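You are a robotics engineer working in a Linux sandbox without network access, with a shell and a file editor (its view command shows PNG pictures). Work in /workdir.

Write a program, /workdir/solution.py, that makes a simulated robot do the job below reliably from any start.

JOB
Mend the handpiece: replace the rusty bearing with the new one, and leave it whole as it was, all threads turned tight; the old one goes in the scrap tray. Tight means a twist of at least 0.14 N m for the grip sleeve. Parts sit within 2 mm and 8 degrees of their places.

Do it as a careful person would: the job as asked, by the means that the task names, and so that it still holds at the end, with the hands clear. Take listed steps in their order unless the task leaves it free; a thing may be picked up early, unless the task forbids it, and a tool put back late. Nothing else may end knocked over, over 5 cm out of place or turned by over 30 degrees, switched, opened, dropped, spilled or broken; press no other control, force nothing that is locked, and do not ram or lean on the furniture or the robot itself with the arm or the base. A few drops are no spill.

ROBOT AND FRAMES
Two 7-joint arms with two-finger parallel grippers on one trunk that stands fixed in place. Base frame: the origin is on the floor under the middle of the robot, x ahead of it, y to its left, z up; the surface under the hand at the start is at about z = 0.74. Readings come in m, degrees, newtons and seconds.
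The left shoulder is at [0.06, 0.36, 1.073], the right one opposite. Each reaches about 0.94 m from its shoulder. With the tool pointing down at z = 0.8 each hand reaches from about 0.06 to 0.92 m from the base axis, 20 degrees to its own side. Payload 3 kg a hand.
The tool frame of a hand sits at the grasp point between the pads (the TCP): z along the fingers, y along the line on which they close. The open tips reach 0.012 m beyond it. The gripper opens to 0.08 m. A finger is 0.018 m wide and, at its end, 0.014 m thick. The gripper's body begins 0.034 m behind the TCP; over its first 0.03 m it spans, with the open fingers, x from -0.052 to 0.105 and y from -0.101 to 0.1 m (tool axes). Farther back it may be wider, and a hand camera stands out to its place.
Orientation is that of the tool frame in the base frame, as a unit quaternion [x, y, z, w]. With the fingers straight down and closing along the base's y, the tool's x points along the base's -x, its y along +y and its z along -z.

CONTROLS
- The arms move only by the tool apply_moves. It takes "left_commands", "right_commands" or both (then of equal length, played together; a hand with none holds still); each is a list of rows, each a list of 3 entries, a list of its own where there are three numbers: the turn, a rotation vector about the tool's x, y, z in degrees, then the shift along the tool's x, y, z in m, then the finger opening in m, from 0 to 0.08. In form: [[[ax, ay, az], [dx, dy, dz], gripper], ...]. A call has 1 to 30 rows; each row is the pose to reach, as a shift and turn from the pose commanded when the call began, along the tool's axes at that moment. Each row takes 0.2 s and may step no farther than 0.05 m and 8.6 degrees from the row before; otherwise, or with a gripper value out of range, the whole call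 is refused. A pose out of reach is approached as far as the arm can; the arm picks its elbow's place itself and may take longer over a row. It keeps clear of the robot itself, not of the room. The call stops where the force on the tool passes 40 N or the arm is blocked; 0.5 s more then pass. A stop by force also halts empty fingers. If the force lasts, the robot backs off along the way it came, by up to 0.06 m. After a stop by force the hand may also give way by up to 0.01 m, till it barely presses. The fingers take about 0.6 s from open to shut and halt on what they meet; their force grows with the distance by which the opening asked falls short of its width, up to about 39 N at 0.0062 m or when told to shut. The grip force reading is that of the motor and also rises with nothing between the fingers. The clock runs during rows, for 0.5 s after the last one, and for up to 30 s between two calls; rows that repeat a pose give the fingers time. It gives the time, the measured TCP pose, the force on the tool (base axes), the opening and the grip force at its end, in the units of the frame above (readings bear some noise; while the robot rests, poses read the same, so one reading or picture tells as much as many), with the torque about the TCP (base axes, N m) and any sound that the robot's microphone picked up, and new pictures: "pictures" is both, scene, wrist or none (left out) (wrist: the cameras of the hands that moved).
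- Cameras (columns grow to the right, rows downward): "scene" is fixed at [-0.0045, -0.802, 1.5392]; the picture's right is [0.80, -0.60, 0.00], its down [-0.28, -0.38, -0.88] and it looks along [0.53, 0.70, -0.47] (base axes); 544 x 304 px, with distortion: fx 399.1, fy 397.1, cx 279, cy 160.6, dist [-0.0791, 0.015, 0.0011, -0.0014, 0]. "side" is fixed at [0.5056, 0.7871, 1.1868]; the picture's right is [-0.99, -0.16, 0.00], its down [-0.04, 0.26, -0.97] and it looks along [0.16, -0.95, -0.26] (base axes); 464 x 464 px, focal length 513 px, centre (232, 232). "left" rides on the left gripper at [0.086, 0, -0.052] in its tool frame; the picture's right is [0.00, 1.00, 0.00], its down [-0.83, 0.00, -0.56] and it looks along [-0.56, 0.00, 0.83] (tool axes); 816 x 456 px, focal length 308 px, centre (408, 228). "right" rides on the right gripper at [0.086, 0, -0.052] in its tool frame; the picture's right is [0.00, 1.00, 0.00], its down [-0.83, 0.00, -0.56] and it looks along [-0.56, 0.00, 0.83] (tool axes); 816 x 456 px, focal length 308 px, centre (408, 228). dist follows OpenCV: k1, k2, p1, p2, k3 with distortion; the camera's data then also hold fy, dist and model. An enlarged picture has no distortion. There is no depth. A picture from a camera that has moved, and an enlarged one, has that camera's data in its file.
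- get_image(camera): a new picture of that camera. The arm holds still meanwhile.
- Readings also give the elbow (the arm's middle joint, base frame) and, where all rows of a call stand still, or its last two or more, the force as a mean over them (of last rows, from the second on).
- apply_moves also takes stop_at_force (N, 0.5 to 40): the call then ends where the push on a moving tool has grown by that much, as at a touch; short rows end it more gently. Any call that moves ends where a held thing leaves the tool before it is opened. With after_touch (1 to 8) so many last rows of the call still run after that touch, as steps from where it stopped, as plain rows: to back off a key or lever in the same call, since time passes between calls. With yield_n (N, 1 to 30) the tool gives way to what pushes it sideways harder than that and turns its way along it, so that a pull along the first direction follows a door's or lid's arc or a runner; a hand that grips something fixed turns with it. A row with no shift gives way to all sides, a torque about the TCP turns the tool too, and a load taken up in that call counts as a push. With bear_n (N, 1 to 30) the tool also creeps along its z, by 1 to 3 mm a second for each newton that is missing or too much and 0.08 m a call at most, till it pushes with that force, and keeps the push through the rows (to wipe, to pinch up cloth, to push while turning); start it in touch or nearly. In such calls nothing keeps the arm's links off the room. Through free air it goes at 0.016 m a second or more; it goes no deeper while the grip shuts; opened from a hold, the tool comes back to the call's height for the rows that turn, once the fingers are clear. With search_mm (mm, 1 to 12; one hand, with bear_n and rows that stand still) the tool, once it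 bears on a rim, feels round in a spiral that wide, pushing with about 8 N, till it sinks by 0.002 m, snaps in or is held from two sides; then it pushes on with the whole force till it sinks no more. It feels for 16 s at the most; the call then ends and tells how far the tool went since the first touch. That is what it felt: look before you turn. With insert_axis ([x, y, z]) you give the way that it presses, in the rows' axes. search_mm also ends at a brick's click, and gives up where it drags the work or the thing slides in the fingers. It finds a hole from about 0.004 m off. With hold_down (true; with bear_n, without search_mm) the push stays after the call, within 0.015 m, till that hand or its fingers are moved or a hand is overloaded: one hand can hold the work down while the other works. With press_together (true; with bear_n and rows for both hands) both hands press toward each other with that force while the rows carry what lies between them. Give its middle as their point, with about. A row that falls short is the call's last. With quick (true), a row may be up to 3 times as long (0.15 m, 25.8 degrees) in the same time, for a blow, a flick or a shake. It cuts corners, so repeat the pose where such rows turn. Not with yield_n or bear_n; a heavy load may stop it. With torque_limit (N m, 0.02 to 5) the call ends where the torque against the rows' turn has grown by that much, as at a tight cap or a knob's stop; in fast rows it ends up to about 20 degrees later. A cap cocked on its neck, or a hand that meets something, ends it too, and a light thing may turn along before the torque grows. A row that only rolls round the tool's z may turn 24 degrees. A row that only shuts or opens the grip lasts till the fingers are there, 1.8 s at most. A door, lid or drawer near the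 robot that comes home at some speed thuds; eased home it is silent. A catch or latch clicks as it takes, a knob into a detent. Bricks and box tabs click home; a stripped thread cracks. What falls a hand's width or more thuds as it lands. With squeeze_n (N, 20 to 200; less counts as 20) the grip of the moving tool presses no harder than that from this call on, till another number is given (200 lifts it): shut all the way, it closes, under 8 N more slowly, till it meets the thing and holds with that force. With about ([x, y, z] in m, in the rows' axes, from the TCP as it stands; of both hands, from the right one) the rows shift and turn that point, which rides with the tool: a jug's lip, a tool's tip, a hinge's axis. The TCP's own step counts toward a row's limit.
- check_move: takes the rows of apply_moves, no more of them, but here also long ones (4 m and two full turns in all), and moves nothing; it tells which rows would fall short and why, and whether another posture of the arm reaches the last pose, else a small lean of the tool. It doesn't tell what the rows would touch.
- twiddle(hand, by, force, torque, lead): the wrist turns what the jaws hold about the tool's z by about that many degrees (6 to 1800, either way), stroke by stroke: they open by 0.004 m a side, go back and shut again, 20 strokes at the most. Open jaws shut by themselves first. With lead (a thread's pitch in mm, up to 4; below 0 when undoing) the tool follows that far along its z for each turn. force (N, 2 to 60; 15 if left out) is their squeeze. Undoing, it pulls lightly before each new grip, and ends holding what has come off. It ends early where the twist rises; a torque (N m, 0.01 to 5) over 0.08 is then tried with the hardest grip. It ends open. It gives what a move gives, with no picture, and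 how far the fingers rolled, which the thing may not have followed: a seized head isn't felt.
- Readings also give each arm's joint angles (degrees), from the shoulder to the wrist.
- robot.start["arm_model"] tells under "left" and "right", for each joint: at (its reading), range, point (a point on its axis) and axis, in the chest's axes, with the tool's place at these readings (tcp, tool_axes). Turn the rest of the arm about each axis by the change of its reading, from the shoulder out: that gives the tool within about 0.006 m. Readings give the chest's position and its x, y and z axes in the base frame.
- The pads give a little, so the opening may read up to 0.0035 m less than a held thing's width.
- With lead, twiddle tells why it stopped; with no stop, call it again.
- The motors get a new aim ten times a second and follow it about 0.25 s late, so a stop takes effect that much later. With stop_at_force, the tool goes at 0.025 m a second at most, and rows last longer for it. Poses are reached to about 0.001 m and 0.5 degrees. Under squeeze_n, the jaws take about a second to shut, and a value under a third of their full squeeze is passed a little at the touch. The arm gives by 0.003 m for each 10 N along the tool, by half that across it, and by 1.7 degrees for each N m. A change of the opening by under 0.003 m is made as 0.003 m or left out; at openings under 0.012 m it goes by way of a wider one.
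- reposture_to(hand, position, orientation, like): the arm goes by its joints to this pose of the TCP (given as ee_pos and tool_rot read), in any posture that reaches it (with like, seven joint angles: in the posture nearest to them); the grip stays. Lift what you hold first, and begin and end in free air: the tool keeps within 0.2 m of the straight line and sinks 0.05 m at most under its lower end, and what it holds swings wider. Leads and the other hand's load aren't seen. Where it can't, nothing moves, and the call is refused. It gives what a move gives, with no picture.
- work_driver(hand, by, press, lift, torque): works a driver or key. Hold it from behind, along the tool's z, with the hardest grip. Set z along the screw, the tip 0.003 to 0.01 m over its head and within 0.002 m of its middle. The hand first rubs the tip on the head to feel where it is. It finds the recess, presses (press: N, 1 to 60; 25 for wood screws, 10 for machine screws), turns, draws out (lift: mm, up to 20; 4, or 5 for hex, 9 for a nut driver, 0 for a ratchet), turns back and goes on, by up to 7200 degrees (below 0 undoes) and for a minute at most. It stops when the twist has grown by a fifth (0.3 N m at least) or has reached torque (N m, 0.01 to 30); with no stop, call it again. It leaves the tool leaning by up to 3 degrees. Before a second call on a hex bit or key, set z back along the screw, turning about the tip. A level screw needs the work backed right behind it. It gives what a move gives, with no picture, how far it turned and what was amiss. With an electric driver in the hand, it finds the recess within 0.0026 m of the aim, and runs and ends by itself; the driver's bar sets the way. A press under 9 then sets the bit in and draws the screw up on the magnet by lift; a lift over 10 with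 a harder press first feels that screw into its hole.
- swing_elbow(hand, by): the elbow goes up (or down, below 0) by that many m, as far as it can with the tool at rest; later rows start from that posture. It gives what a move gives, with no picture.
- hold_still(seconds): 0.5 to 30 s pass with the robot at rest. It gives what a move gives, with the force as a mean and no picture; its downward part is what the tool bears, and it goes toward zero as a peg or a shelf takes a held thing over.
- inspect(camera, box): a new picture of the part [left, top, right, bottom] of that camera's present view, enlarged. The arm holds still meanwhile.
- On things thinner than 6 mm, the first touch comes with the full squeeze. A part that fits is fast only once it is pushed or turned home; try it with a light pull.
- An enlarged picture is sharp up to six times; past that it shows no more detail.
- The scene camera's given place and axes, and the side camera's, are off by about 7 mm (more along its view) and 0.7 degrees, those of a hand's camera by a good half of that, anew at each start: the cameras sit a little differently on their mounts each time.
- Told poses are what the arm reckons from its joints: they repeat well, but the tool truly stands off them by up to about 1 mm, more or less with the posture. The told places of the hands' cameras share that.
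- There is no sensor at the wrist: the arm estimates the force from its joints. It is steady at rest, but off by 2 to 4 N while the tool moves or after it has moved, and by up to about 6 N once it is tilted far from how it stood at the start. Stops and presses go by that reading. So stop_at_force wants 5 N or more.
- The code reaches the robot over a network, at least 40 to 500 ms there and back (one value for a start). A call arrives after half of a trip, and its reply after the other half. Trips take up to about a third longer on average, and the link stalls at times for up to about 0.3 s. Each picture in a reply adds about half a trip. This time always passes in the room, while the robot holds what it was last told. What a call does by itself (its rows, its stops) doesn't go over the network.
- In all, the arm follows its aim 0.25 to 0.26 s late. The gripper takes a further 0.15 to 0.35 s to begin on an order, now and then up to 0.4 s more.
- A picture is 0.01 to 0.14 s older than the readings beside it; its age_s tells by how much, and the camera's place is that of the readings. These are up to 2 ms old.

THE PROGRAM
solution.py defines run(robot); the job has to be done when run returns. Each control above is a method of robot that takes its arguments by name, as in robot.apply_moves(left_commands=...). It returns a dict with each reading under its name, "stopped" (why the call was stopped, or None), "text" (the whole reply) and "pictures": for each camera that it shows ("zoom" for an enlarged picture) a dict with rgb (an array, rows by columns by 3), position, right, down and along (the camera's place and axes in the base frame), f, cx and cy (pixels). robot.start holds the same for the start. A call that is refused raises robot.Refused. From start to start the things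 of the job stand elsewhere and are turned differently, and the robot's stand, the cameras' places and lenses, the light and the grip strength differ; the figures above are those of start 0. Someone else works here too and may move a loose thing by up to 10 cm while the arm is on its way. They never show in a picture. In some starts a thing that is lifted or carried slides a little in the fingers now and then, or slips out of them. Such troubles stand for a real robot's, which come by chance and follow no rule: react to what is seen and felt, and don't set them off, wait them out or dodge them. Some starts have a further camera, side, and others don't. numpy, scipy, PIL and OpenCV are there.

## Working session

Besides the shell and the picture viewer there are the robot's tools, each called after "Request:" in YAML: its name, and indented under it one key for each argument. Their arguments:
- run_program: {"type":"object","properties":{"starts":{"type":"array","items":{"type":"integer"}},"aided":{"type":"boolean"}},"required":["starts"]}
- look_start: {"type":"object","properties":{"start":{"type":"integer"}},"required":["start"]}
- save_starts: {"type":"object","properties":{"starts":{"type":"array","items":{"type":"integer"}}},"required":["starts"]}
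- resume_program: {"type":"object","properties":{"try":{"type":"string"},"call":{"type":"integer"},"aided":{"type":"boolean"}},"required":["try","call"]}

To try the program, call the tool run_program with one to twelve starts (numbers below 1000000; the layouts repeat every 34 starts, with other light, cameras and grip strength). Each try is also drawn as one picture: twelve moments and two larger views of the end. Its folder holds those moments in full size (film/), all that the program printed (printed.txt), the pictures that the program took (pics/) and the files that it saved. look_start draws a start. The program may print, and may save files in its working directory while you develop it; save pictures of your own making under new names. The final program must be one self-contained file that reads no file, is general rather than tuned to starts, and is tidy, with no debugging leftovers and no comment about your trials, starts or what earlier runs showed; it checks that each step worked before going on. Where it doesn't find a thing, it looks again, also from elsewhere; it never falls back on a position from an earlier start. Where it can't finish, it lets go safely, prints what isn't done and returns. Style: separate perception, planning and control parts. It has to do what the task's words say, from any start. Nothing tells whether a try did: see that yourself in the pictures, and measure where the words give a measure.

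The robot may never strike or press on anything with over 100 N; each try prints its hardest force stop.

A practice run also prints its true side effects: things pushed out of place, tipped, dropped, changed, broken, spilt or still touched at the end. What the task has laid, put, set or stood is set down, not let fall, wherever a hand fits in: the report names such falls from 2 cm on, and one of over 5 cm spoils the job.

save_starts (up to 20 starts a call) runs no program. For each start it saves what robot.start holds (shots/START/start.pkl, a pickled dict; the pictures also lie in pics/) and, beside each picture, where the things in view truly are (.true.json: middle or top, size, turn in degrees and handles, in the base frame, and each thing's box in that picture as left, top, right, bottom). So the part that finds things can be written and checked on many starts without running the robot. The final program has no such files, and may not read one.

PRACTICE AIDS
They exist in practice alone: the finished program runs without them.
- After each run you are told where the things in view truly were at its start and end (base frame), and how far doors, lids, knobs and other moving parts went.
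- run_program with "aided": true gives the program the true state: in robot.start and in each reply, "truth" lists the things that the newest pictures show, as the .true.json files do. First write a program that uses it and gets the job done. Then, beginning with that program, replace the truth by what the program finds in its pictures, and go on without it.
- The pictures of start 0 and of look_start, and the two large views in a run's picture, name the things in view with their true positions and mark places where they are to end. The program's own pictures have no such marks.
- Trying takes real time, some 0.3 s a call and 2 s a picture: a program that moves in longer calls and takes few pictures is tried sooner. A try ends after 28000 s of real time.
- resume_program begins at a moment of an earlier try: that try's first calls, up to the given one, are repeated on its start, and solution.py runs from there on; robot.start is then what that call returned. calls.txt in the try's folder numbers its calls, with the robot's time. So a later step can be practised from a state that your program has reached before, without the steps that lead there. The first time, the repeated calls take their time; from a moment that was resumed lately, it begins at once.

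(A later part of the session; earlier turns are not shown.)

```bash
cd /workdir && cat dev/src/40_plan.py | head -c 29900
```

```text
# ======================================================================================
# Planning
# ======================================================================================

LOOKING_Z = 0.965
AMPLE_CLEARANCE = 0.015
FAIR_CLEARANCE = 0.004
LEAST_CLEARANCE = 0.002
TILTS = (0, 8, -8, 15, -15, 22, -22, 28, 34, -26, 41, 45, 48)
TILT_RANGE = (-28, 47)      # beyond this the camera or the back of the hand meets the table
DICE = np.random.default_rng(0)


@dataclass(frozen=True)
class Stance:
    """A pose of the tool: the heading of its camera side, and the tilt of the fingers toward that side."""
    p: np.ndarray
    azimuth: float
    tilt: float = 0.0

    @cached_property
    def pose(self):
        return Pose(self.p, turned(UP * self.azimuth) @ np.diag([1.0, -1, -1]) @ turned([0, self.tilt, 0]))

    def at_height(self, z):
        return replace(self, p=at_height(self.p, z))

    def raised(self, height):
        return self.at_height(self.p[2] + height)

    def bringing(self, tool_point, place):
        """The same orientation, with a point that rides on the tool brought to a place."""
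        return replace(self, p=place - self.pose.R @ tool_point)

    def swung(self, angle, axis):
        return Stance(axis + turned(UP * angle) @ (self.p - axis), self.azimuth + angle, self.tilt)

    def toward(self, other, share):
        return Stance(self.p + share * (other.p - self.p), self.azimuth + share * (other.azimuth - self.azimuth),
                      self.tilt + share * (other.tilt - self.tilt))

    def turn_to(self, other):
        return float(np.hypot(other.azimuth - self.azimuth, other.tilt - self.tilt))


def steps_through(stances, shift, turn=7.5):
    """Evenly paced stances that lead from the first one through the others, no step longer than a shift or a turn."""
    steps = []
    for start, end in zip(stances, stances[1:]):
        count = int(np.ceil(max(norm(end.p - start.p) / shift, start.turn_to(end) / turn, 1)))
        steps += [start.toward(end, step / count) for step in range(1, count + 1)]
    return steps


def hand_boxes(opening):
    """Lower and upper corners, in the tool frame, of the fingertips, fingers, palm, its back, and the camera."""
    tips, fingers = opening / 2 + 0.0145, opening / 2 + 0.028
    return np.array([[(-0.009, -tips, -0.006), (0.009, tips, 0.012)],
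                     [(-0.010, -fingers, -0.034), (0.010, fingers, -0.006)],
                     [(-0.022, -0.104, -0.125), (0.033, 0.104, -0.034)],
                     [(-0.054, -0.025, -0.085), (-0.022, 0.025, -0.044)],
                     [(0.033, -0.028, -0.105), (0.114, 0.028, -0.048)]])


def body_bottom(stance):
    """The height of the lowest point of the hand, leaving out the fingers."""
    return min(stance.pose.place(lattice(*box.T))[:, 2].min() for box in hand_boxes(0)[2:])


def tip_edge(tilt):
    """The lowest edge of the fingertips, in the tool frame."""
    return np.array([-0.009 * np.clip(tilt / 5, -1, 1), 0, 0.012])


def above_surface(stance, z):
    """The stance, raised as far as its fingertips need to stay over a height."""
    return stance.raised(max(0.0, z - stance.pose.place(tip_edge(stance.tilt))[2]))


def overlooking(stance, z):
    """The stance, raised till its camera has a clear view of something whose top is at a height."""
    stance = above_surface(stance, z + 0.018)
    return stance.raised(max(0.0, z + 0.07 - (stance.pose @ CAMERA_MOUNT).p[2]))


def is_hidden(target, stance, obstacles):
    """Whether some of a cloud of points stand between the hand's camera and a target."""
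    ray = (stance.pose @ CAMERA_MOUNT).p - target
    along = (obstacles - target) @ unit(ray)
    aside = np.linalg.norm(np.cross(obstacles - target, unit(ray)), axis=1)
    return bool(((along < norm(ray)) & (aside < np.minimum(0.6 * along, 0.009))).any())


def underside(stance, hold):
    """The height of the lowest point of the hand, or of a part that has slid in it as far as it can."""
    return min(body_bottom(stance), stance.p[2] - 0.015 - (hold.part.shape.length if hold else 0))


def passing(stance, hold):
    """The stance, raised till the hand and what it holds can pass over the handpiece."""
    return stance.raised(max(0.0, HANDPIECE_TOP + 0.015 - underside(stance, None), CONE_TOP + 0.006 - underside(stance, hold)))


def hovering(stance, hold):
    """The stance, raised till the hand and what it holds are over any part that stands on the table."""
    return stance.raised(max(0.0, TABLE_Z + SLEEVE.shape.length + 0.005 - underside(stance, hold)))


def is_close(start, goal):
    return norm((goal.p - start.p)[:2]) < 0.008 and start.turn_to(goal) < 8


def route(start, goal, hold):
    """Waypoints up from one stance and across to above another.  Long turns are made with the hand upright."""
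    if is_close(start, goal):
        return [stance.at_height(max(start.p[2], goal.p[2])) for stance in (start, goal)]
    lowest = max(passing(stance.at_height(TABLE_Z), hold).p[2] for stance in (start, goal))
    first, last = start.at_height(max(lowest, start.p[2])), goal.at_height(max(lowest, goal.p[2]))
    if abs(last.azimuth - first.azimuth) < 30 or max(abs(first.tilt), abs(last.tilt)) < 20:
        return [first, last]
    return [first, Stance(first.toward(last, abs(first.tilt) / 150).p, first.azimuth),
            Stance(last.toward(first, abs(last.tilt) / 150).p, last.azimuth), last]


class Limb:
    """What an arm can reach, and where its links then are."""
    UPPER_ARM, FOREARM, STRETCH, GIRTH = 0.327, 0.393, 0.708, 0.06

    def __init__(self, side, start):
        model = start['arm_model'][side]
        self.shoulder = np.array(start['chest position']) + np.array(model['point'][1]) @ np.array(start['chest axes'])
        self.sign = 1 if side == 'left' else -1
        self.roll_range = model['range'][6]
        self.missed = []        # stances that the arm has failed to get to

    def azimuth_at(self, point, roll):
        """The hand's azimuth over a point, for an angle of the arm's last joint."""
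        return heading(point - self.shoulder) + 180 + self.sign * roll

    def roll_for(self, point, azimuth):
        middle = np.mean(self.roll_range)
        return middle + self.sign * wrapped(azimuth - self.azimuth_at(point, middle))

    def azimuth_range(self, point, spare=0.0):
        low, high = self.roll_range
        return sorted(self.azimuth_at(point, roll) for roll in (low + 14 + spare, high - 14 - spare))

    def azimuths(self, point, liked, spare=0.0):
        """Azimuths that the hand can take over a point, the nearest to a liked one first."""
        low, high = self.azimuth_range(point, spare)
        return sorted(np.arange(low, high + 1, 10), key=lambda azimuth: abs(azimuth - liked))

    def nearest_over(self, place, farthest, z):
        outward = at_height(place - self.shoulder, 0)
        return at_height(self.shoulder + unit(outward) * np.clip(norm(outward), 0.35, farthest), z)

    def wrist(self, pose):
        flange = pose.p - 0.207 * pose.axis
        outward = flange - self.shoulder
        return flange - 0.088 * unit(outward - pose.axis * (outward @ pose.axis))

    def reaches(self, stance):
        if any(norm((stance.p - other.p)[:2]) < 0.015 and stance.turn_to(other) < 15 for other in self.missed):
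            return False
        return norm(self.wrist(stance.pose) - self.shoulder) < self.STRETCH

    def drawn_in(self, stance):
        """The stance, drawn toward the shoulder as far as it takes to bring it within reach."""
        wrist = self.wrist(stance.pose) - self.shoulder
        excess = norm(wrist[:2]) - np.sqrt(self.STRETCH ** 2 - wrist[2] ** 2)
        return replace(stance, p=stance.p - max(excess, 0.0) * unit(at_height(wrist, 0)))

    def path(self, stances):
        """Steps for free travel from the first stance through the others, all of them within reach."""
        return steps_through([stances[0], *map(self.drawn_in, steps_through(stances, 0.03))], 0.04, 8.0)

    def links(self, pose):
        """Middles of spheres that cover the wrist and the forearm, with the elbow up."""
        wrist = self.wrist(pose)
        inward, distance = unit(self.shoulder - wrist), norm(self.shoulder - wrist)
        along = (self.FOREARM ** 2 - self.UPPER_ARM ** 2 + distance ** 2) / (2 * distance)
        rise = np.sqrt(max(self.FOREARM ** 2 - along ** 2, 0))
        forearm = along * inward + rise * unit(UP - inward * inward[2])
        spine, aside = wrist + np.outer(np.linspace(0, 1, 9), forearm), 0.06 * unit(np.cross(forearm, pose.axis))
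        return np.vstack([pose.p - np.outer([0.15, 0.19, 0.23], pose.axis), spine - aside, spine, spine + aside])

    def clearance(self, stance, opening, obstacles):
        """The least distance from the hand and forearm to a cloud of points; below zero if the stance is not to be had."""
        if not self.reaches(stance) or body_bottom(stance) < TABLE_Z + 0.004:
            return -1.0
        boxes = hand_boxes(opening)
        beyond = abs(stance.pose.local(obstacles)[:, None] - boxes.mean(1)) - (boxes[:, 1] - boxes[:, 0]) / 2
        to_hand = (np.linalg.norm(np.maximum(beyond, 0), axis=2) + np.minimum(beyond.max(2), 0)).min()
        return min(to_hand, cdist(obstacles, self.links(stance.pose)).min() - self.GIRTH)


def box_points(pose, size, hollow=False):
    length, width, height = size
    points = lattice(np.linspace(-length / 2, length / 2, 13), np.linspace(-width / 2, width / 2, 11),
                     np.linspace(height, 0, int(height / 0.02) + 2))
    on_rim = (abs(points[:, :2]) > np.array([length, width]) / 2 - MM).any(1)
    return pose.place(points[on_rim] if hollow else points)


def column_points(pose, radius, length):
    ring = np.array([radius * towards(angle) for angle in range(0, 360, 45)])
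    return pose.place((ring[:, None] + np.outer(np.linspace(0, length, int(length / 0.012) + 2), UP)).reshape(-1, 3))


def part_points(part, pose):
    return column_points(pose, part.shape.radius, part.shape.length)


def stray_points(patch):
    return box_points(patch.pose, (patch.length, patch.width, np.clip(patch.length, 0.02, 0.055)), hollow=True)


@dataclass
class Bench:
    """What is known of the things on the table."""
    plate: Pose
    card: Pose
    tray: Pose
    block: Pose
    floor_plan: TopView
    mounted: dict                                   # the height of each part that is on the handpiece
    loose: dict = field(default_factory=dict)       # the pose of each part that rests off the handpiece

    def bodies(self, without=None, handpiece=True):
        """A cloud of points for each known thing."""
        clouds = [box_points(self.plate, PLATE_SIZE), box_points(self.plate, CLAMP_SIZE, hollow=True),
                  self.plate.place(CLAMP_SCREW), box_points(self.tray, TRAY_SIZE, hollow=True),
                  box_points(self.block, BLOCK_SIZE)]
        if handpiece:
            clouds += [column_points(self.plate, radius, top - TABLE_Z) for radius, top in BARE_HANDPIECE]
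            clouds += [part_points(part, Pose(at_height(self.plate.p, z))) for part, z in self.mounted.items()]
        if self.card is not None:
            across = span(CARD_SIZE[0] / 2 + 0.006, 0.018)
            sheet = lattice([0], across, np.linspace(0, CARD_SIZE[2], 20))
            sheet += np.outer(sheet[:, 2], [np.tan(np.radians(CARD_LEAN)), 0, 0])
            clouds.append(self.card.place(np.vstack([sheet, lattice([CARD_SIZE[1]], across, [0])])))
        return clouds + [part_points(part, pose) for part, pose in self.loose.items() if part is not without]

    def obstacles(self, without=None, handpiece=True, strays=(), floor=TABLE_Z):
        """All points that stand higher than the surface on which the hand is to work."""
        points = np.vstack(self.bodies(without, handpiece) + [stray_points(patch) for patch in strays])
        return points[points[:, 2] > floor + 0.0015]

    def around(self, part, strays=()):
        """The obstacles to taking a loose part."""
        return self.obstacles(part, strays=strays, floor=floor_under(part, self.loose[part]))

    def surfaces(self):
        """Pose, size and height of what a part may come to rest on, besides the table."""
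        return [(self.plate, CLAMP_SIZE, TABLE_Z + CLAMP_SIZE[2]), (self.plate, PLATE_SIZE, TABLE_Z + PLATE_SIZE[2]),
                (self.tray, TRAY_SIZE, TRAY_FLOOR), (self.block, BLOCK_SIZE, TABLE_Z + BLOCK_SIZE[2])]

    def level_under(self, place):
        """The height of the surface under a point, leaving out what stands well above it."""
        for pose, size, z in self.surfaces():
            if z < place[2] + 0.008 and (abs(pose.local(place))[:2] < np.array(size[:2]) / 2).all():
                return z
        return TABLE_Z

    def settled(self, part, pose):
        """The pose in which a part rests that is seen about as in a given one.  A long one may lie across a step."""
        shape, middle = part.shape, pose.place(part.shape.middle)
        if part is BUR and pose.is_upright:
            return pose
        if pose.is_upright or part not in (BUR, SLEEVE):
            return shape.resting(pose, self.level_under(at_height(middle, shape.lowest(pose))))
        spine = np.outer(np.linspace(0, shape.length, 40), UP)
        radii = np.interp(spine[:, 2], *shape.outside.T[::-1])
        least = radii + [self.level_under(point) for point in pose.place(spine) - np.outer(radii, UP)]
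        poses = [shape.lying(middle, heading(pose.axis), slope) for slope in span(20, 1)]
        balance = BUR_BAND if part is BUR else shape.middle
        return min((pose.raised((least - pose.place(spine)[:, 2]).max()) for pose in poses),
                   key=lambda pose: pose.place(balance)[2])

    def bur_in_block(self):
        return Pose(self.block.place(HOLE_PLACES[1]) - HOLE_DEPTH * UP)

    def in_tray(self, part):
        return part in self.loose and self.level_under(self.loose[part].place(part.shape.middle)) == TRAY_FLOOR

    def is_in_the_open(self, part):
        return cdist(part_points(part, self.loose[part])[:, :2], self.obstacles(part)[:, :2]).min() > 0.03

    def nooks(self, near):
        """Places on the fixture, in the tray and on the block, the nearest first."""
        places = [at_height(place, z) for pose, (length, width, _), z in self.surfaces()
                  for place in pose.place(lattice(np.linspace(-0.4, 0.4, 1 + round(length / 0.033)) * length,
                                                  np.linspace(-0.4, 0.4, 1 + round(width / 0.033)) * width, [0]))]
        return sorted((place for place in places if norm((place - self.plate.p)[:2]) > 0.02),
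                      key=lambda place: norm(place - near))

    def free_spots(self, limb, strays):
        """Bare places on the table, first those near the fixture that have room all round and are in easy reach."""
        plan = self.floor_plan
        spots = plan.points[::5, ::5].reshape(-1, 3)
        bare = plan.cell * cv2.distanceTransform(plan.table.astype(np.uint8), cv2.DIST_L2, 3)[::5, ::5].ravel()
        room = np.minimum(bare, cdist(spots[:, :2], self.obstacles(strays=strays)[:, :2]).min(1))
        stretch = np.linalg.norm((spots - limb.shoulder)[:, :2], axis=1)
        cost = (np.linalg.norm(spots - self.plate.p, axis=1) + 4 * np.maximum(0.085 - room, 0)
                + 3 * np.maximum(abs(stretch - 0.52) - 0.1, 0))
        return [spots[index] for index in cost.argsort() if room[index] > 0.035]


def rank_stances(limb, candidates, opening, obstacles, least=LEAST_CLEARANCE, sweep=lambda stance: [stance]):
    """The candidates with ample room in their order, then the tighter ones by their room.

    `sweep` gives the stances that the hand will pass through when it works from a candidate.
    """
    tight = []
    for stance in candidates:
        room = min(limb.clearance(passed, opening, obstacles) for passed in sweep(stance))
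        if room >= AMPLE_CLEARANCE:
            yield stance
        elif room >= least:
            tight.append((round(-room / (2 * MM)), len(tight), stance))
    yield from (stance for *_, stance in sorted(tight))


def stances_over(limb, place, tilts, liked_roll=0.0, spare_roll=0.0):
    """Stances with the TCP at a place: by the order of the tilts, then by nearness to a roll of the wrist."""
    azimuths = limb.azimuths(place, limb.azimuth_at(place, liked_roll), spare_roll)
    return [Stance(place, azimuth, tilt) for tilt in tilts for azimuth in azimuths]


def lookouts(limb, part, pose, stance, turn, obstacles):
    """Stances just over a resting part from which the camera sees it, first those about a turn off a given one."""
    middle, top = pose.place(part.shape.middle), part_points(part, pose)[:, 2].max()
    stances = [stance] * (turn == 0) + [Stance(middle, azimuth) for azimuth in limb.azimuths(middle, stance.azimuth + turn)]
    candidates = (overlooking(other, top).raised(rise) for rise in (0, 0.04, 0.08) for other in stances)
    return (lookout for lookout in candidates if not is_hidden(middle, lookout, obstacles)
            and limb.clearance(lookout, part.opening, obstacles) > LEAST_CLEARANCE)


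def is_deep(part, height):
    """Whether the end of the spindle keeps upright fingers from getting down to a bearing at a height."""
    return part in BEARINGS and height + part.grip < LOWEST_TCP_OVER_SPINDLE - 0.0015


def lean_left(hold):
    """How far a held part still leans when the hand, down at the table, has stood it up as far as it can."""
    return np.inf if hold.askew else abs(hold.tilt - np.clip(hold.tilt, *TILT_RANGE))


def anchor(part, pose):
    """The point of a resting part at which the fingers take it."""
    return pose.place((part.grip if pose.is_upright else part.waist) * UP)


def floor_under(part, pose):
    """The height of the surface on which a part rests, where the fingers take it."""
    return part.shape.lowest(pose) if pose.is_upright else anchor(part, pose)[2] - part.shape.radius


def pad_point(tilt, height):
    """The middle of the pads' level chord at a height over their lowest edge, in the tool frame."""
    cos, sin, _ = towards(abs(tilt))
    inset = min(0.009, height / max(2 * sin, 1e-6))
    return np.array([np.sign(tilt) * (inset - 0.009), 0, 0.012 - (height - inset * sin) / cos])


@dataclass(frozen=True)
class Grasp:
    """A way of taking a resting part.  `shift` and `offset` move the hand off it, along and across the pads."""
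    part: Part
    pose: Pose
    azimuth: float
    tilt: float
    shift: float = 0.0
    offset: float = 0.0
    spare: float = SPARE_OPENING

    @cached_property
    def stance(self):
        place = anchor(self.part, self.pose) + turned(self.azimuth * UP) @ (self.shift, self.offset, 0)
        stance = Stance(place, self.azimuth, self.tilt)
        if self.pose.is_upright:
            return above_surface(stance, floor_under(self.part, self.pose) + 0.001)
        return stance.bringing(pad_point(self.tilt, min(self.part.shape.radius, 0.01)), place)

    @property
    def skew(self):
        """How far the fingers are turned off the axis of a lying part."""
        return 0.0 if self.pose.is_upright else wrapped(2 * (self.azimuth - heading(self.pose.axis))) / 2

    @property
    def opening(self):
        part, (cos, sin, _) = self.part, towards(abs(self.skew))
        by_sides = (part.width + 0.03 * sin) / max(cos, 1e-6)
        by_ends = part.width * cos + 2 * max(part.waist, part.shape.length - part.waist) * sin
        return min(by_sides, by_ends) + 2 * abs(self.offset) + self.spare

    def swung(self, share=1.0):
        """The part's pose when the shutting fingers have turned it square, or by a share of that."""
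        return self.pose.swung(turned(share * self.skew * UP), anchor(self.part, self.pose))

    @property
    def hold(self):
        hold = Hold.of(self.part, self.stance.pose, self.swung())
        return replace(hold, foot=hold.foot * (1, 0, 1), askew=abs(self.skew) > 1)

    def room(self, limb, obstacles):
        """The room for the hand, and for the far ends of a long part to swing round."""
        room = limb.clearance(self.stance, self.opening, obstacles) if self.opening <= 0.08 else -1.0
        if abs(self.skew) > 10 and self.part in (BUR, SLEEVE):
            ends = [height * UP for height in np.linspace(0, self.part.shape.length, 8) if abs(height - self.part.waist) > 0.015]
            swept = np.vstack([self.swung(share).place(ends) for share in (0.4, 0.7, 1.0)])
            level = obstacles - np.outer(np.clip(obstacles[:, 2] - swept[0, 2], 0, 0.022), UP)
            room = min(room, cdist(swept, level).min() - self.part.shape.radius - MM)
        return room

    def following(self, pose):
        """The same grasp for the part in a slightly different pose; None if the pose is quite another."""
        if angle_between(pose.axis, self.pose.axis) > 20:
            return None
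        turn = 0 if pose.is_upright else wrapped(heading(pose.axis) - heading(self.pose.axis))
        return replace(self, pose=pose, azimuth=self.azimuth + turn)


def square_grasps(limb, part, pose, tilts, liked_roll=0.0):
    """Grasps that take a resting part by its middle and square to its axis."""
    if pose.is_upright:
        azimuths = limb.azimuths(pose.p, limb.azimuth_at(pose.p, liked_roll))
    else:
        low, high = limb.azimuth_range(pose.p)
        azimuths = [azimuth for azimuth in heading(pose.axis) + span(720, 180) if low < azimuth < high]
    return [Grasp(part, pose, azimuth, tilt) for tilt in tilts for azimuth in azimuths]


def good_grasps(limb, part, pose, liked_roll=0.0):
    """Grasps from which a resting part can be fitted or stood up at once, the best first."""
    if pose.is_upright:
        return square_grasps(limb, part, pose, [0], liked_roll)
    return sorted((grasp for grasp in square_grasps(limb, part, pose, TILTS)
                   if grasp.hold.is_sound or lean_left(grasp.hold) <= part.righting),
                  key=lambda grasp: lean_left(grasp.hold))


def best_dials(merit, spreads):
    """Good settings for some dials that run from -1 to 1, the best first.  The best of random ones are improved."""
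    found = []
    for draws in DICE.uniform(-1, 1, (10, 120, len(spreads))):
        best = max(draws, key=merit)
        for _ in range(5):
            best = max([best, *np.clip(DICE.normal(best, spreads, (12, len(spreads))), -1, 1)], key=merit)
        found.append(best)
    return sorted(found, key=merit, reverse=True)


def dialled_angles(limb, place, dials):
    """The azimuth and the tilt of the hand that the first two dials stand for."""
    return [np.interp(dial, (-1, 1), limits) for dial, limits in zip(dials, (limb.azimuth_range(place), TILT_RANGE))]


def odd_grasps(limb, part, pose, obstacles):
    """Grasps of any kind for a part in a tight place, the best first."""
    def grasp_at(dials):
        return Grasp(part, pose, *dialled_angles(limb, pose.p, dials), 0.006 * dials[2], 0.031 * dials[3] ** 3, 0.007)

    def merit(dials):
        grasp = grasp_at(dials)
        oddness = 0.1 * abs(grasp.offset) + 0.15 * abs(grasp.shift) + 0.00002 * (abs(grasp.skew) + abs(grasp.tilt))
        return min(grasp.room(limb, obstacles), 0.008) - oddness

    return [grasp for grasp in map(grasp_at, best_dials(merit, (0.04, 0.15, 0.3, 0.2)))
            if grasp.room(limb, obstacles) > LEAST_CLEARANCE / 2]


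def nudges(limb, part, pose, obstacles):
    """Level strokes of the shut fingertips that push a resting part out into the open, the best first."""
    place, body = at_height(anchor(part, pose), floor_under(part, pose) + MM), part_points(part, pose)
    headroom = min(body[:, 2].max() - place[2] - 0.003, 0.008)

    def stroke_at(dials):
        azimuth, tilt = dialled_angles(limb, place, dials)
        way, aside = towards(200 * dials[2]), 0.008 * dials[3] * towards(200 * dials[2] + 90)
        ends = ((body - place) @ way).min() - 0.02, 0.03 + 0.03 * dials[4]
        touch = place + aside + headroom * max(dials[5], 0) * UP
        return [Stance(place, azimuth, tilt).bringing(tip_edge(tilt), touch + end * way) for end in ends]

    def merit(dials):
        start, end = stroke_at(dials)
        room = min(limb.clearance(start.toward(end, share), 0, obstacles) for share in np.linspace(0, 1, 11))
        track = place + np.outer(np.linspace(0, 0.045 + 0.03 * dials[4], 12), towards(200 * dials[2]))
        gaps = cdist(track[:, :2], obstacles[:, :2]).min(1)
        blocked = max(0.0, min(gaps[0], part.shape.radius + 0.002) - gaps.min())
        return min(room, 10 * room, 0.004) - blocked - 0.1 * max(0.04 - gaps[-1], 0) - 0.0002 * dials[4]

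    return [stroke_at(dials) for dials in best_dials(merit, (0.04, 0.15, 0.05, 0.3, 0.3, 0.3)) if merit(dials) > -0.002]


def hindrance(bench, limb, part):
    """Another loose part that alone leaves no room to take a resting part squarely, or None."""
    grasps = square_grasps(limb, part, bench.loose[part], TILTS)

    def has_room_without(other):
        rest = {each: pose for each, pose in bench.loose.items() if each is not other}
        obstacles = replace(bench, loose=rest).around(part)
        return any(grasp.room(limb, obstacles) >= FAIR_CLEARANCE for grasp in grasps)

    if has_room_without(None):
        return None
    return next((other for other in bench.loose if other is not part and has_room_without(other)), None)


def ways_to_take(limb, part, pose, obstacles, liked_roll):
    """All grasps for a resting part that have room, the best first."""
    for grasps in (good_grasps(limb, part, pose, liked_roll), square_grasps(limb, part, pose, TILTS, liked_roll)):
        yield from islice(rank_stances(limb, grasps, part.opening, obstacles, FAIR_CLEARANCE, lambda way: [way.stance]), 25)
    yield from odd_grasps(limb, part, pose, obstacles)


def placing(hold, spot, azimuth, tilt):
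    """The stance in which the held part touches a surface at a spot, and the pose in which it will rest there."""
    shape, stance = hold.part.shape, Stance(spot, azimuth, tilt)
    stands = abs(tilt - hold.tilt) < hold.part.righting + 8
    stance = stance.bringing(hold.foot if stands else hold.pose.place(shape.middle), spot)
    held = stance.pose @ hold.pose
    stance = above_surface(stance.raised(spot[2] - shape.lowest(held)), spot[2])
    return stance, Pose(spot) if stands else shape.lying(spot, heading(held.axis), shape.slopes[-1])


def placing_tilt(hold):
    """The hand's tilt for setting a part down: standing, from as low as can be so that it does not bounce; else flat."""
    part, wanted = hold.part, hold.tilt
    if lean_left(hold) > part.righting + 2:
        wanted += (90 + part.shape.slopes[-1]) * (1 if hold.tilt < 10 else -1)
    stances = [placing(hold, TABLE_Z * UP, 0, tilt)[0] for tilt in np.linspace(np.clip(wanted, -35, 50), 0, 51)]
    clear = [stance for stance in stances if body_bottom(stance) > TABLE_Z + 0.006]
    steady = [stance for stance in clear if abs(stance.tilt - hold.tilt) < part.righting - 6]
    return min(steady, key=lambda stance: (stance.pose @ hold.pose).place(part.shape.middle)[2], default=clear[0]).tilt


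def table_landings(bench, limb, taker, hold, liked_roll, strays):
    """Ways of setting a held part down with ample room: the stance, the spot, and good stances for a taker there."""
    part, tilt, obstacles = hold.part, placing_tilt(hold), bench.obstacles(strays=strays)
    for spot in bench.free_spots(taker, strays):
        for azimuth in limb.azimuths(spot, limb.azimuth_at(spot, liked_roll)):
            stance, resting = placing(hold, spot, azimuth, tilt)
            if limb.clearance(stance, part.opening, obstacles) >= AMPLE_CLEARANCE:
                takes = list(islice((grasp.stance for grasp in good_grasps(taker, part, resting)
                                     if grasp.room(taker, obstacles) >= AMPLE_CLEARANCE), 3))
                if takes:
                    yield stance, spot, takes
                if resting.is_upright:
                    break


def tray_landings(bench, limb, hold, liked_roll):
    """Stances for laying a held part in the tray, the best first."""
    spots = [at_height(spot, TRAY_FLOOR)
             for spot in bench.tray.place(sorted(lattice(span(0.02, 0.01), span(0.01, 0.01), [0]), key=norm))]
    candidates = (placing(hold, spot, stance.azimuth, tilt)[0]
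                  for tilt in TILTS for spot in spots for stance in stances_over(limb, spot, [tilt], liked_roll))
    return rank_stances(limb, candidates, hold.part.opening, bench.obstacles(floor=TRAY_FLOOR))
```

```bash
cd /workdir && cat dev/src/40_plan.py | tail -c +29901; cat dev/src/50_control.py
```

```text
# ======================================================================================
# Control
# ======================================================================================

class Trouble(Exception):
    """A step did not work."""


class DeadEnd(Trouble):
    """A step did not work, and trying it again will not help."""


class InTheWay(Exception):
    """A part has to be moved before a step can go on."""

    def __init__(self, part):
        super().__init__(part.name)
        self.part = part


class Arm:
    """One arm with its gripper and camera."""
    GIVE = 0.00055      # how far the hand yields upright for each newton

    def __init__(self, robot, side):
        self.robot, self.side = robot, side
        self.limb = Limb(side, robot.start)
        self.first_picture = robot.start['pictures'][side]
        self.read(robot.start)
        self.trust_reading()
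        self.opening = min(self.width, 0.08)
        self.hold = None
        self.mount_error, self.mount_support = measure_mount(self.first_picture, self.width)
        self.table_tint = table_tint(View(self.first_picture, self.mount_error))

    def call(self, control, **arguments):
        try:
            return getattr(self.robot, control)(**arguments)
        except self.robot.Refused as refusal:
            raise Trouble(f'a call for the {self.side} arm was refused: {refusal}') from refusal

    # Readings

    def read(self, reply):
        self.pose = Pose(np.array(reply[f'{self.side}_ee_pos']),
                         Rotation.from_quat(reply[f'{self.side}_tool_rot']).as_matrix())
        self.width = reply[f'{self.side}_width']
        _, _, self.elbow_turn, *_, self.roll = reply[f'{self.side}_joint angles']
        self.stopped = reply['stopped']
        self.clicked = any(line.startswith('heard') and 'snap' in line for line in reply['text'].splitlines())
        self.fell_short = 'out of reach' in reply['text']

    def trust_reading(self):
        """Rows count from the pose last commanded, which is not told; take the measured pose for it."""
        self.aim, self.aim_doubt, self.turn_doubt = self.pose, 1.0, 1.0

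    @property
    def stance(self):
        by_joint = self.limb.azimuth_at(self.aim.p, self.roll)
        azimuth = by_joint + wrapped(heading(self.aim.R[:, 1]) + 90 - by_joint)
        tilt = np.degrees(np.arctan2(self.aim.R[2, 0], -self.aim.R[2, 2]))
        return Stance(self.aim.p, azimuth, float(tilt))

    @property
    def lag(self):
        """How far the hand stands above its aim."""
        return self.pose.p[2] - self.aim.p[2]

    @property
    def is_loaded(self):
        return self.hold is not None and self.opening == 0 and self.width > 0.0012

    def is_at(self, stance):
        return norm(self.pose.p - stance.p) < 0.005 and norm(turn_of(self.pose.R.T @ stance.pose.R)) < 3

    # Pictures

    def view_of(self, picture):
        view = View(picture, self.mount_error)
        view.table_tint = self.table_tint
        for block in FINGER_BLOCKS:
            for corners in on_both_fingers(block, self.width):
                view.cover(view.tool.place(corners))
        return view

    def picture(self):
        return self.call('get_image', camera=self.side)['pictures'][self.side]

    def look(self):
        return self.view_of(self.picture())

    def zoom(self, point, size):
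        """An enlarged picture that shows a field of the given size round a point."""
        whole = self.first_picture
        frame = np.array(np.shape(whole['rgb'])[1::-1], float)
        local = (self.pose @ CAMERA_MOUNT).local(point)
        scale = whole['f'] / max(local[2], 0.02)
        half = frame / 2 * np.clip(scale * size / frame[1], 1 / 6, 0.95)
        middle = np.clip(scale * local[:2] + (whole['cx'], whole['cy']), half, frame - half)
        box = [int(round(edge)) for edge in (*(middle - half), *(middle + half))]
        return self.view_of(self.call('inspect', camera=self.side, box=box)['pictures']['zoom'])

    def check_mount(self):
        """Measure the camera's place again, against the present background, unless it is sure already."""
        if self.mount_support < 0.8 and self.opening > 0:
            error, support = measure_mount(self.picture(), self.width)
            if support > self.mount_support:
                self.mount_error, self.mount_support = error, support

    # Motion

    def commands(self, poses):
        rows, turn = [], np.zeros(3)
        for step in (self.aim.inverse() @ pose for pose in poses):
            short = turn_of(step.R)
            turn = short if norm(short - turn) < 180 else short - 360 * unit(short)
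            rows.append([turn.tolist(), step.p.tolist(), self.opening])
        return {f'{self.side}_commands': rows}

    def can_reach(self, *stances):
        """Ask the robot whether the hand can travel to the first of the stances and go on through the others."""
        steps = self.limb.path([self.stance, *route(self.stance, stances[0], self.hold)])
        rows = steps[::-(1 + len(steps) // 16)][::-1] + list(stances)
        return 'fall short' not in self.call('check_move', **self.commands([stance.pose for stance in rows]))['text']

    def play(self, stances, free=True):
        """Send stances as rows.  After a move through free air the reading mends the reckoned aim."""
        gap = turn_of(self.aim.R.T @ stances[0].pose.R)
        shares = np.linspace(0, 1, int(np.ceil(norm(gap) / 8.3)) + 1)[1:-1]
        poses = [Pose(self.aim.p, self.aim.R @ turned(gap * share)) for share in shares]
        poses += [stance.pose for stance in stances]
        for first in range(0, len(poses), 30):
            start, rows = self.aim, poses[first:first + 30]
            self.read(self.call('apply_moves', **self.commands(rows)))
            if self.stopped or self.fell_short:
                self.trust_reading()
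                if self.stopped:
                    raise Trouble(f'the {self.side} hand was stopped: {self.stopped}')
                return
            self.aim = rows[-1]
            self.aim_doubt += (norm(self.aim.p - start.p) / 0.1) ** 2 * (self.turn_doubt + 0.05) + 0.02
            self.turn_doubt += 0.02
            if free:
                self.aim_doubt /= self.aim_doubt + 1
                self.turn_doubt /= self.turn_doubt + 1
                self.aim = Pose(self.aim.p + self.aim_doubt * (self.pose.p - self.aim.p),
                                self.aim.R @ turned(self.turn_doubt * turn_of(self.aim.R.T @ self.pose.R)))

    def move(self, *stances, speed=0.03, free=True):
        self.play(steps_through([self.stance, *stances], speed), free)

    def rise(self):
        self.move(passing(self.stance, self.hold), speed=0.015)

    def raise_elbow(self):
        """Go high up and bring the arm back to its first posture; the elbow creeps sideways as the hand is turned."""
        self.play(self.limb.path([self.stance, self.stance.at_height(1.15)]))
        self.read(self.call('reposture_to', hand=self.side, position=self.pose.p.tolist(),
                            orientation=Rotation.from_matrix(self.pose.R).as_quat().tolist(),
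                            like=[*self.robot.start[f'{self.side}_joint angles'][:6], self.roll]))
        self.trust_reading()

    def cross_to(self, goal):
        """Go up and across to above a stance."""
        if self.hold is None and abs(self.elbow_turn) > 45 and abs(self.stance.tilt) < 10:
            with suppress(Trouble):
                self.raise_elbow()
        for _ in range(2):
            steps = self.limb.path([self.stance, *route(self.stance, goal, self.hold)])
            self.play(steps)
            if self.is_at(steps[-1]):
                return
        self.limb.missed.append(goal)
        raise Trouble(f'the {self.side} hand cannot get over {goal.p.round(3)}')

    def travel(self, goal):
        """Go up, across and down to a stance, slowly at the end.  A stance that it fails to get to is noted."""
        if not is_close(self.stance, goal):
            self.cross_to(goal)
        if self.aim.p[2] > goal.p[2] + 0.012:
            way = [self.stance, goal.at_height(self.aim.p[2]), goal.raised(0.01)]
            steps = self.limb.path(way) + steps_through([way[-1], goal], 0.004)
        else:
            steps = steps_through([self.stance, *route(self.stance, goal, self.hold), goal], 0.015)
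        try:
            self.play(steps)
            if not self.is_at(goal):
                self.move(goal, speed=0.004)
            if not self.is_at(goal):
                raise Trouble(f'the {self.side} hand cannot get to {goal.p.round(3)}')
        except Trouble:
            if self.hold is None:
                self.limb.missed.append(goal)
            raise

    def settle(self, goal, tolerance=0.0003):
        """Come to a stance exactly; small wiggles get the joints over their friction."""
        self.travel(goal)
        for wiggle in range(6):
            error = goal.p - self.pose.p
            if norm(error[:2]) < tolerance and abs(error[2]) < 0.0006:
                return
            self.play([replace(goal, p=goal.p + MM * (towards(137 * wiggle) + 2 * UP)), goal, goal])

    def set_jaws(self, opening):
        """Open to a width, or shut with the whole force if it is 0."""
        if opening != self.opening:
            self.opening = opening
            self.play([self.stance] * 4, free=False)

    def feel_down(self, stance, force, step=0.0015):
        """Go down in short steps till the hand is at a stance or a catch snaps (True), or it bears with a force."""
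        for _ in range(int((self.aim.p[2] - stance.p[2] + force * self.GIVE) / step) + 4):
            if self.pose.p[2] < stance.p[2] + 0.0005:
                return True
            if self.lag > force * self.GIVE:
                break
            self.play([stance.at_height(self.aim.p[2] - step)] * 2, free=False)
            if self.clicked:
                return True
        return False

    def relax(self):
        """Stop pushing or pulling."""
        self.move(self.stance.at_height(self.pose.p[2]), speed=0.004, free=False)

    def wring(self, stance, axis, swing, end_z, pitch):
        """Turn to and fro about the spindle while the aim moves to a height, by `pitch` for each degree turned.

        The turning uses up most of the friction of a tight fit, so the part does not slide in the fingers.
        """
        quarter = np.linspace(0, swing, int(np.ceil(swing / 8)) + 1)
        angles = np.concatenate([quarter[1:], quarter[-2::-1], -quarter[1:], -quarter[-2::-1]])
        start_z = self.aim.p[2]
        angles = np.tile(angles, 1 + int(abs(end_z - start_z) / (4 * swing * pitch)))
        heights = np.linspace(start_z, end_z, len(angles) + 1)[1:]
        self.play([stance.swung(angle, axis).at_height(z) for angle, z in zip(angles, heights)], free=False)

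    def twiddle_until(self, news, **options):
        """Turn the held part on its thread, stroke by stroke.  Returns whether it ended with the awaited news."""
        for _ in range(4):
            self.read(self.call('twiddle', hand=self.side, force=30, **options))
            self.trust_reading()
            self.opening = 0.0 if self.width < self.hold.part.width + 0.001 else min(self.width, 0.08)
            if news in (self.stopped or ''):
                return True
        return False
```

```bash
cd /workdir && sed -n 1,380p dev/src/60_job.py
```

```text
# ======================================================================================
# The job: finding things
# ======================================================================================

CLEAR_SUPPORT = 0.72    # a fit with less support than this is checked against other poses
FAINT_SUPPORT = 0.68
LOOKOUT_SHIFTS = ((0, 0.2, 0), (0, -0.2, 0), (-0.2, 0, 0))
SWING = 40              # how far a bearing is wrung to either side with the fingers upright
RING_SWING = 24         # and with the fingers tilted
RING_TILT = 34.0        # this takes the palm past the end of the spindle


def needed(found, complaint):
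    if found is None:
        raise Trouble(complaint)
    return found


class Scout:
    """Moves the cameras about to find out where things are."""

    def __init__(self, robot):
        self.arms = [Arm(robot, side) for side in ('left', 'right')]
        self.worker = self.arm = None       # the arm that works at the handpiece, and the one now in use
        self.bench = self.axis = None
        self.post = None                    # the worker's upright stance over the spindle
        self.liked_roll = 0                 # differs from attempt to attempt, to come at things from other sides
        self.mounted = {part: part.seat for part in STACK}      # the height of each part that is on the handpiece
        self.height_bias = {}               # how much too high each shape looks there

    # Bringing the arms into place

    def retire(self, arm):
        rest = np.array([0.35, 0.45 * arm.limb.sign, 1.2])
        arm.travel(Stance(rest, arm.limb.azimuth_at(rest, 0)))

    def other(self, arm):
        return self.arms[arm is self.arms[0]]

    def use(self, arm):
        """Make an arm the one in use, with the other out of its way."""
        if arm is not self.arm:
            self.retire(self.other(arm))
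            self.arm = arm

    def use_for_looking(self, place):
        """Stay with the arm in use if it holds something or is near enough to a place, else take the nearer one."""
        if self.arm is None or (self.arm.hold is None and norm(self.arm.limb.shoulder - place) > 0.92):
            self.use(min(self.arms, key=lambda arm: norm(arm.limb.shoulder - place)))

    def first_in_reach(self, arm, ranked, sweep=lambda stance: [stance]):
        """The first of some ranked stances that an arm can take, or None."""
        for stance in islice(ranked, 60):
            self.use(arm)
            if arm.can_reach(*sweep(stance)):
                return stance
        return None

    def stance_at_handpiece(self, z, tilt, swing=0):
        """A stance of the worker over the spindle from which it can swing to both sides, or None."""
        def sweep(stance):
            return [stance.swung(angle, self.axis) for angle in sorted({0, -swing, swing}, key=abs)]

        limb = self.worker.limb
        candidates = stances_over(limb, at_height(self.axis, z), [tilt], self.liked_roll, swing)
        ranked = rank_stances(limb, candidates, SLEEVE.opening, self.bench.obstacles(handpiece=False), sweep=sweep)
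        return self.first_in_reach(self.worker, ranked, sweep)

    def look_around(self, place):
        """Pictures from high over a place, or from as near to it as the arm gets."""
        self.use_for_looking(place)
        lookout, views = self.arm.limb.nearest_over(place, 0.68, 1.12), []
        for roll in (90, 0, -90, -180):
            self.arm.travel(Stance(lookout, self.arm.limb.azimuth_at(lookout, roll)))
            self.arm.check_mount()
            views.append(self.arm.look())
        return views

    def hover_to_see(self, place, turn=0):
        """Bring a camera within good sight of a place on the table, with nothing in between."""
        self.use_for_looking(place)
        limb, aside, obstacles = self.arm.limb, (place - self.axis)[:2], self.bench.obstacles()
        roll = limb.roll_for(place, heading(aside)) if norm(aside) < 0.09 else self.liked_roll
        roll += np.copysign(turn, -45 - roll)
        candidates = sorted(stances_over(limb, limb.nearest_over(place, 0.75, LOOKING_Z), [0], roll),
                            key=lambda stance: is_hidden(place, stance, obstacles))
        self.arm.travel(next(rank_stances(limb, candidates, self.arm.opening, obstacles), candidates[0].at_height(1.05)))

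    # The larger things

    def seek(self, name, test, size, views, centre):
        """Find a flat thing in the pictures, adding some from other places until it is found."""
        for shift in (None, *LOOKOUT_SHIFTS):
            if shift:
                views += self.look_around(centre + shift)
            pose = find_rectangle(views, centre, 0.5, test, size)
            if pose is not None:
                return pose
        raise DeadEnd(f'the {name} is nowhere to be seen')

    def survey(self):
        views = [arm.view_of(arm.first_picture) for arm in self.arms]
        plate = self.seek('fixture', is_blue, PLATE_SIZE, views, np.array([0.7, 0, TABLE_Z]))
        self.worker = min(self.arms, key=lambda arm: norm(arm.limb.shoulder - plate.p))
        self.use(self.worker)
        views += self.look_around(plate.p)
        tray = self.seek('tray', is_red, TRAY_SIZE, views, plate.p)
        block = self.seek('bur block', is_wood, BLOCK_SIZE, views, plate.p)
        self.axis = self.find_axis(plate.p)
        self.bench = Bench(Pose(at_height(self.axis, TABLE_Z), plate.R), find_card(views, plate.p), tray, block,
                           TopView(views, plate.p, 0.36, 3 * MM), self.mounted)
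        self.post = needed(self.stance_at_handpiece(LOWEST_TCP_OVER_SPINDLE, 0, SWING + 5),
                           'there is no room for the hand at the handpiece')
        if not self.search(NEW_BEARING, plate.p, views):
            raise DeadEnd('the new bearing is nowhere to be seen')

    def find_axis(self, near):
        """Place the spindle by the nose cone, seen from three sides."""
        self.use(self.worker)
        arm, cone, views = self.arm, Pose(at_height(near, CONE.seat)), []
        for roll in (-170, -85, 0):
            arm.travel(Stance(at_height(cone.p, 0.95), arm.limb.azimuth_at(cone.p, roll)))
            view = arm.zoom(cone.place(CONE.shape.middle), 0.065)
            fit = locate_resting(CONE, view, cone, 0.012)
            if fit.support > CONE.sure:
                cone = fit.pose
                views.append(view)
        if len(views) < 2:
            raise Trouble('the handpiece cannot be made out on its fixture')
        return at_height(cone.p + refine_shape(CONE.shape, views, cone, [0.002] * 3, [0, 0, 0]).pose.p, 0) / 2

    def find_tray(self):
        """Look where the tray is now.  If it has been moved, so has what lies in it."""
        bench = self.bench
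        self.hover_to_see(bench.tray.p)
        tray = self.seek('tray', is_red, TRAY_SIZE, [self.arm.look()], bench.tray.p)
        if norm(tray.p - bench.tray.p) > 0.012:
            bench.loose.update({part: pose.shifted(tray.p - bench.tray.p)
                                for part, pose in bench.loose.items() if bench.in_tray(part)})
        bench.tray = tray

    def find_block(self):
        self.hover_to_see(self.bench.block.p)
        self.bench.block = self.seek('bur block', is_wood, BLOCK_SIZE, [self.arm.look()], self.bench.block.p)

    # The parts

    def sees_on_spindle(self, part, highest, sure):
        """Look for a part from its seat up to a height, from three sides if need be, and note where it is."""
        self.use(self.worker)
        self.arm.set_jaws(part.opening)
        lowest, top = part.seat - 0.003, highest + part.shape.length
        for turn in (0, SWING, -SWING):
            self.arm.travel(self.post.swung(turn, self.axis).at_height(max(top + 0.018, SPINDLE_TOP + 0.013)))
            view = self.arm.zoom(at_height(self.axis, (lowest + top) / 2), part.width + 0.8 * (top - lowest))
            fit = locate_on_axis(part, view, self.axis, lowest, highest)
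            if fit.support > sure:
                self.mounted[part] = fit.pose.p[2] - self.height_bias.get(part.shape, 0.0)
                return True
        return False

    def grounded(self, part, view, fit):
        """A fit, made anew with either end foremost if the part cannot rest at the height that it took for granted."""
        poses = [self.bench.settled(part, fit.pose.swung(turned(turn * UP), fit.pose.place(part.shape.middle)))
                 for turn in (0, 180)]
        if norm(anchor(part, poses[0]) - anchor(part, fit.pose)) < 0.0015:
            return fit
        return max((locate_resting(part, view, pose, 0.008) for pose in poses), key=lambda fit: fit.support)

    def sees_resting(self, part, guess, reach):
        """Look for a part that rests about as guessed, and note where it is.  Returns the support, or 0 if unseen."""
        middle = guess.place(part.shape.middle)
        view = self.arm.zoom(middle, part.field(reach))
        fit = self.grounded(part, view, locate_resting(part, view, guess, reach))
        if fit.support < CLEAR_SUPPORT and not (part is BUR and guess.is_upright):
            view = self.arm.zoom(middle, part.field(0.018))
            level = self.bench.level_under(at_height(middle, part.shape.lowest(guess)))
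            other = self.grounded(part, view, locate_in_any_pose(part, view, at_height(middle, level), 0.018))
            if other.support > fit.support + 0.08 and self.may_be(part, view, other):
                fit = other
        if fit.support <= part.sure:
            return 0.0
        self.bench.loose[part] = self.bench.settled(part, fit.pose)
        return fit.support

    def may_be(self, part, view, fit):
        """Whether a fit is likely to be of a certain part, and not of another thing."""
        middle = fit.pose.place(part.shape.middle)
        taken = any(norm(pose.place(other.shape.middle) - middle) < 0.008
                    for other, pose in self.bench.loose.items() if other is not part)
        return not taken and fit.support > part.sure and resembles(part, view, fit.pose)

    def strays(self, views, centre, reach, finder=sharp_patches):
        """What the pictures show on the table besides the things whose places are known."""
        hold = self.arm.hold
        held = [part_points(hold.part, self.arm.pose @ hold.pose)] if hold else []
        return find_strays(views, self.bench.bodies() + held, centre, reach, finder)

    def places_to_search(self, part, near, views):
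        """Places where a part may be, each with its reach.  More pictures are taken as they are needed."""
        def odd_places(pictures, centre, reach):
            for finder, most in ((sharp_patches, 6), (faint_patches, 3)):
                for patch in self.strays(pictures, centre, reach, finder)[:most]:
                    yield patch.pose.p, 0.006 + min(max(patch.length, part.shape.length) / 2, 0.023)

        if views:
            yield from odd_places(views, near, 0.35)
        self.hover_to_see(near)
        yield from odd_places([self.arm.look()], near, 0.15)
        yield near, 0.018
        yield from odd_places(self.look_around(near), near, 0.35)
        yield from ((place, 0.018) for place in self.bench.nooks(near))
        for centre in self.bench.plate.p + LOOKOUT_SHIFTS:
            yield from odd_places(self.look_around(centre), centre, 0.4)

    def identify(self, part, place, reach):
        """How well a part is seen near a place, in any pose; it has to be seen there from two sides."""
        self.hover_to_see(place)
        view = self.arm.zoom(place + part.shape.radius * UP, part.field(reach))
        fit = self.grounded(part, view, locate_in_any_pose(part, view, place, reach))
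        if not self.may_be(part, view, fit):
            return 0.0
        self.hover_to_see(fit.pose.place(part.shape.middle), turn=70)
        return min(fit.support, self.sees_resting(part, fit.pose, 0.008))

    def search(self, part, near, views=()):
        """Whether a part is found on the table, in the tray, on the block or on the fixture.

        The edges of other things may pass for a part, so a faint find beside one only counts if there is no better.
        """
        faint = []
        for place, reach in self.places_to_search(part, at_height(near, TABLE_Z), views):
            with suppress(Trouble):     # a place that the camera cannot be brought to is passed over
                support = self.identify(part, place, reach)
                if support > FAINT_SUPPORT or (support and self.bench.is_in_the_open(part)):
                    return True
                if support:
                    faint.append((support, self.bench.loose.pop(part)))
        if faint:
            self.bench.loose[part] = max(faint, key=lambda find: find[0])[1]
        return bool(faint)

    def find(self, part, near):
        """Find out where a part is that was last known near a place."""
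        def on_spindle():
            sure = CLEAR_SUPPORT if part is CONE else part.sure     # the end of the sleeve looks much like the cone
            return self.sees_on_spindle(part, max(part.mouth, SPINDLE_TOP) + 0.002, sure)

        at_handpiece = self.mounted.pop(part, None) or norm((near - self.axis)[:2]) < 0.03
        self.bench.loose.pop(part, None)
        if at_handpiece and on_spindle():
            return
        if norm((near - self.bench.tray.p)[:2]) < 0.12:
            self.find_tray()
        if part is BUR:
            self.find_block()
            if self.sees_resting(BUR, self.bench.bur_in_block(), 0.006):
                return
        if not (self.search(part, near) or on_spindle()):
            raise DeadEnd(f'the {part.name} is nowhere to be seen')

    def check_hold(self):
        """See how the part now sits in the fingers."""
        arm, part = self.arm, self.arm.hold.part
        if not arm.is_loaded:
            raise Trouble(f'the {part.name} is no longer in the fingers')
        if arm.hold.askew:
            return arm.hold
        middle = (arm.pose @ arm.hold.pose).place(part.shape.middle)
        found, support = locate_in_fingers(arm.zoom(middle, part.field(0.004)), arm.hold)
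        if support < CLEAR_SUPPORT or part is BUR:
            view = arm.zoom(middle - 0.005 * UP, part.field(0.012))
            slid, better = locate_in_fingers(view, arm.hold, slid=True)
            if better > support + 0.06:
                found, support = slid, better
            if support < CLEAR_SUPPORT - 0.15 and part is not BUR:      # the bur looks alike at many tilts
                swung, better = locate_in_fingers(view, arm.hold, slid=True, turn=48)
                if better > CLEAR_SUPPORT:
                    found, support = swung, better
        if support < 0.35:
            raise Trouble(f'the {part.name} cannot be made out in the fingers')
        arm.hold = found
        return found


# ======================================================================================
# The job: taking and putting
# ======================================================================================

class Handler(Scout):
    """Takes parts from the table, and puts them there, in the tray or in the bur block."""

    def __init__(self, robot):
        super().__init__(robot)
        self.moved_aside = set()    # the parts that have once been in the way of another

    def grip(self, stance, opening, hold):
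        """Shut the fingers in a stance, so as to get an expected hold."""
        arm, part = self.arm, hold.part
        arm.set_jaws(opening)
        arm.settle(stance, 0.0005)
        arm.set_jaws(0.0)
        narrowest, widest = (min(part.width, part.shape.length), opening - 0.005) if hold.askew else (part.width,) * 2
        if not narrowest - 0.0045 < arm.width < widest + 0.001:
            arm.set_jaws(opening)
            raise Trouble(f'the fingers did not close on the {part.name}')
        arm.hold = hold

    def let_go(self):
        arm = self.arm
        arm.relax()
        hold, arm.hold = arm.hold, None
        arm.set_jaws(min(arm.width + 0.012, 0.08) if hold.askew else hold.part.opening)

    def carrying_to(self, azimuth, foot):
        """The stance in which the held part stands upright with its foot at a place."""
        hold = self.arm.hold
        return Stance(foot, azimuth, hold.tilt).bringing(hold.foot, foot)

    def glance(self, place):
        """What has come to be near a place since the table was surveyed."""
        return self.strays([self.arm.look()], at_height(place, TABLE_Z), 0.13)

    def choose_grasp(self, part, arms, strays=()):
        """The best grasp for a resting part, or None.  Its arm is then the one in use."""
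        pose, obstacles = self.bench.loose[part], self.bench.around(part, strays)
        for arm in arms:
            grasp = self.first_in_reach(arm, ways_to_take(arm.limb, part, pose, obstacles, self.liked_roll),
                                        lambda way: [hovering(way.stance, None), way.stance])
            if grasp:
                return grasp
        return None

    def stance_aside(self, part, stance):
        """A stance for looking at a standing part from about a quarter turn off a given one, or None."""
        candidates = [other for other in stances_over(self.arm.limb, stance.p + 0.03 * UP, TILTS, self.arm.roll)
                      if 60 < abs(other.azimuth - stance.azimuth) < 110]
        return self.first_in_reach(self.arm, rank_stances(self.arm.limb, candidates, part.opening, self.bench.obstacles(part)))

    def look_closely(self, part, stance):
        """Place a resting part from just over a stance, or from other sides.  Returns the plane of its axis as seen."""
        arm, pose = self.arm, self.bench.loose[part]
        for turn in (0, 80, -80):
            ranked = lookouts(arm.limb, part, pose, stance, turn, self.bench.obstacles(part))
            arm.travel(self.first_in_reach(arm, ranked) or overlooking(stance, part_points(part, pose)[:, 2].max()))
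            if self.sees_resting(part, pose, 0.006):
                return sight_plane(self.bench.loose[part], arm.pose)
        raise Trouble(f'the {part.name} does not rest where it should')

    def nudge(self, part, arm):
        """Push a resting part out into the open with the shut fingertips.  Returns False if there is no room for that."""
        pose = self.bench.loose[part]
        stroke = self.first_in_reach(arm, nudges(arm.limb, part, pose, self.bench.around(part)), list)
        if stroke is None or (part is BUR and pose.is_upright):
            return False
        arm.set_jaws(0.0)
        arm.travel(stroke[0].raised(0.025))
        if arm.feel_down(stroke[0], 3, 0.002):
            arm.move(stroke[1], speed=0.003, free=False)
        arm.move(arm.stance.raised(0.025), speed=0.005)
        arm.set_jaws(part.opening)
        return True

    def grasp_or_make_room(self, part, *arms):
        """The best grasp for a resting part.  If there is none, it or its neighbour is moved for the next attempt."""
        neighbour = hindrance(self.bench, arms[0].limb, part)
        if neighbour and neighbour not in self.moved_aside:
            self.moved_aside.add(neighbour)
            raise InTheWay(neighbour)
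        grasp = self.choose_grasp(part, arms)
        if grasp is None and not self.nudge(part, self.worker):
            self.nudge(part, self.other(self.worker))
        return needed(grasp, f'the {part.name} cannot be got at')

    def pick_up(self, part, arm):
        """Take a resting part with an arm or, if that cannot get at it, with the other."""
        grasp = self.grasp_or_make_room(part, arm, self.other(arm))
        arm = self.arm
```

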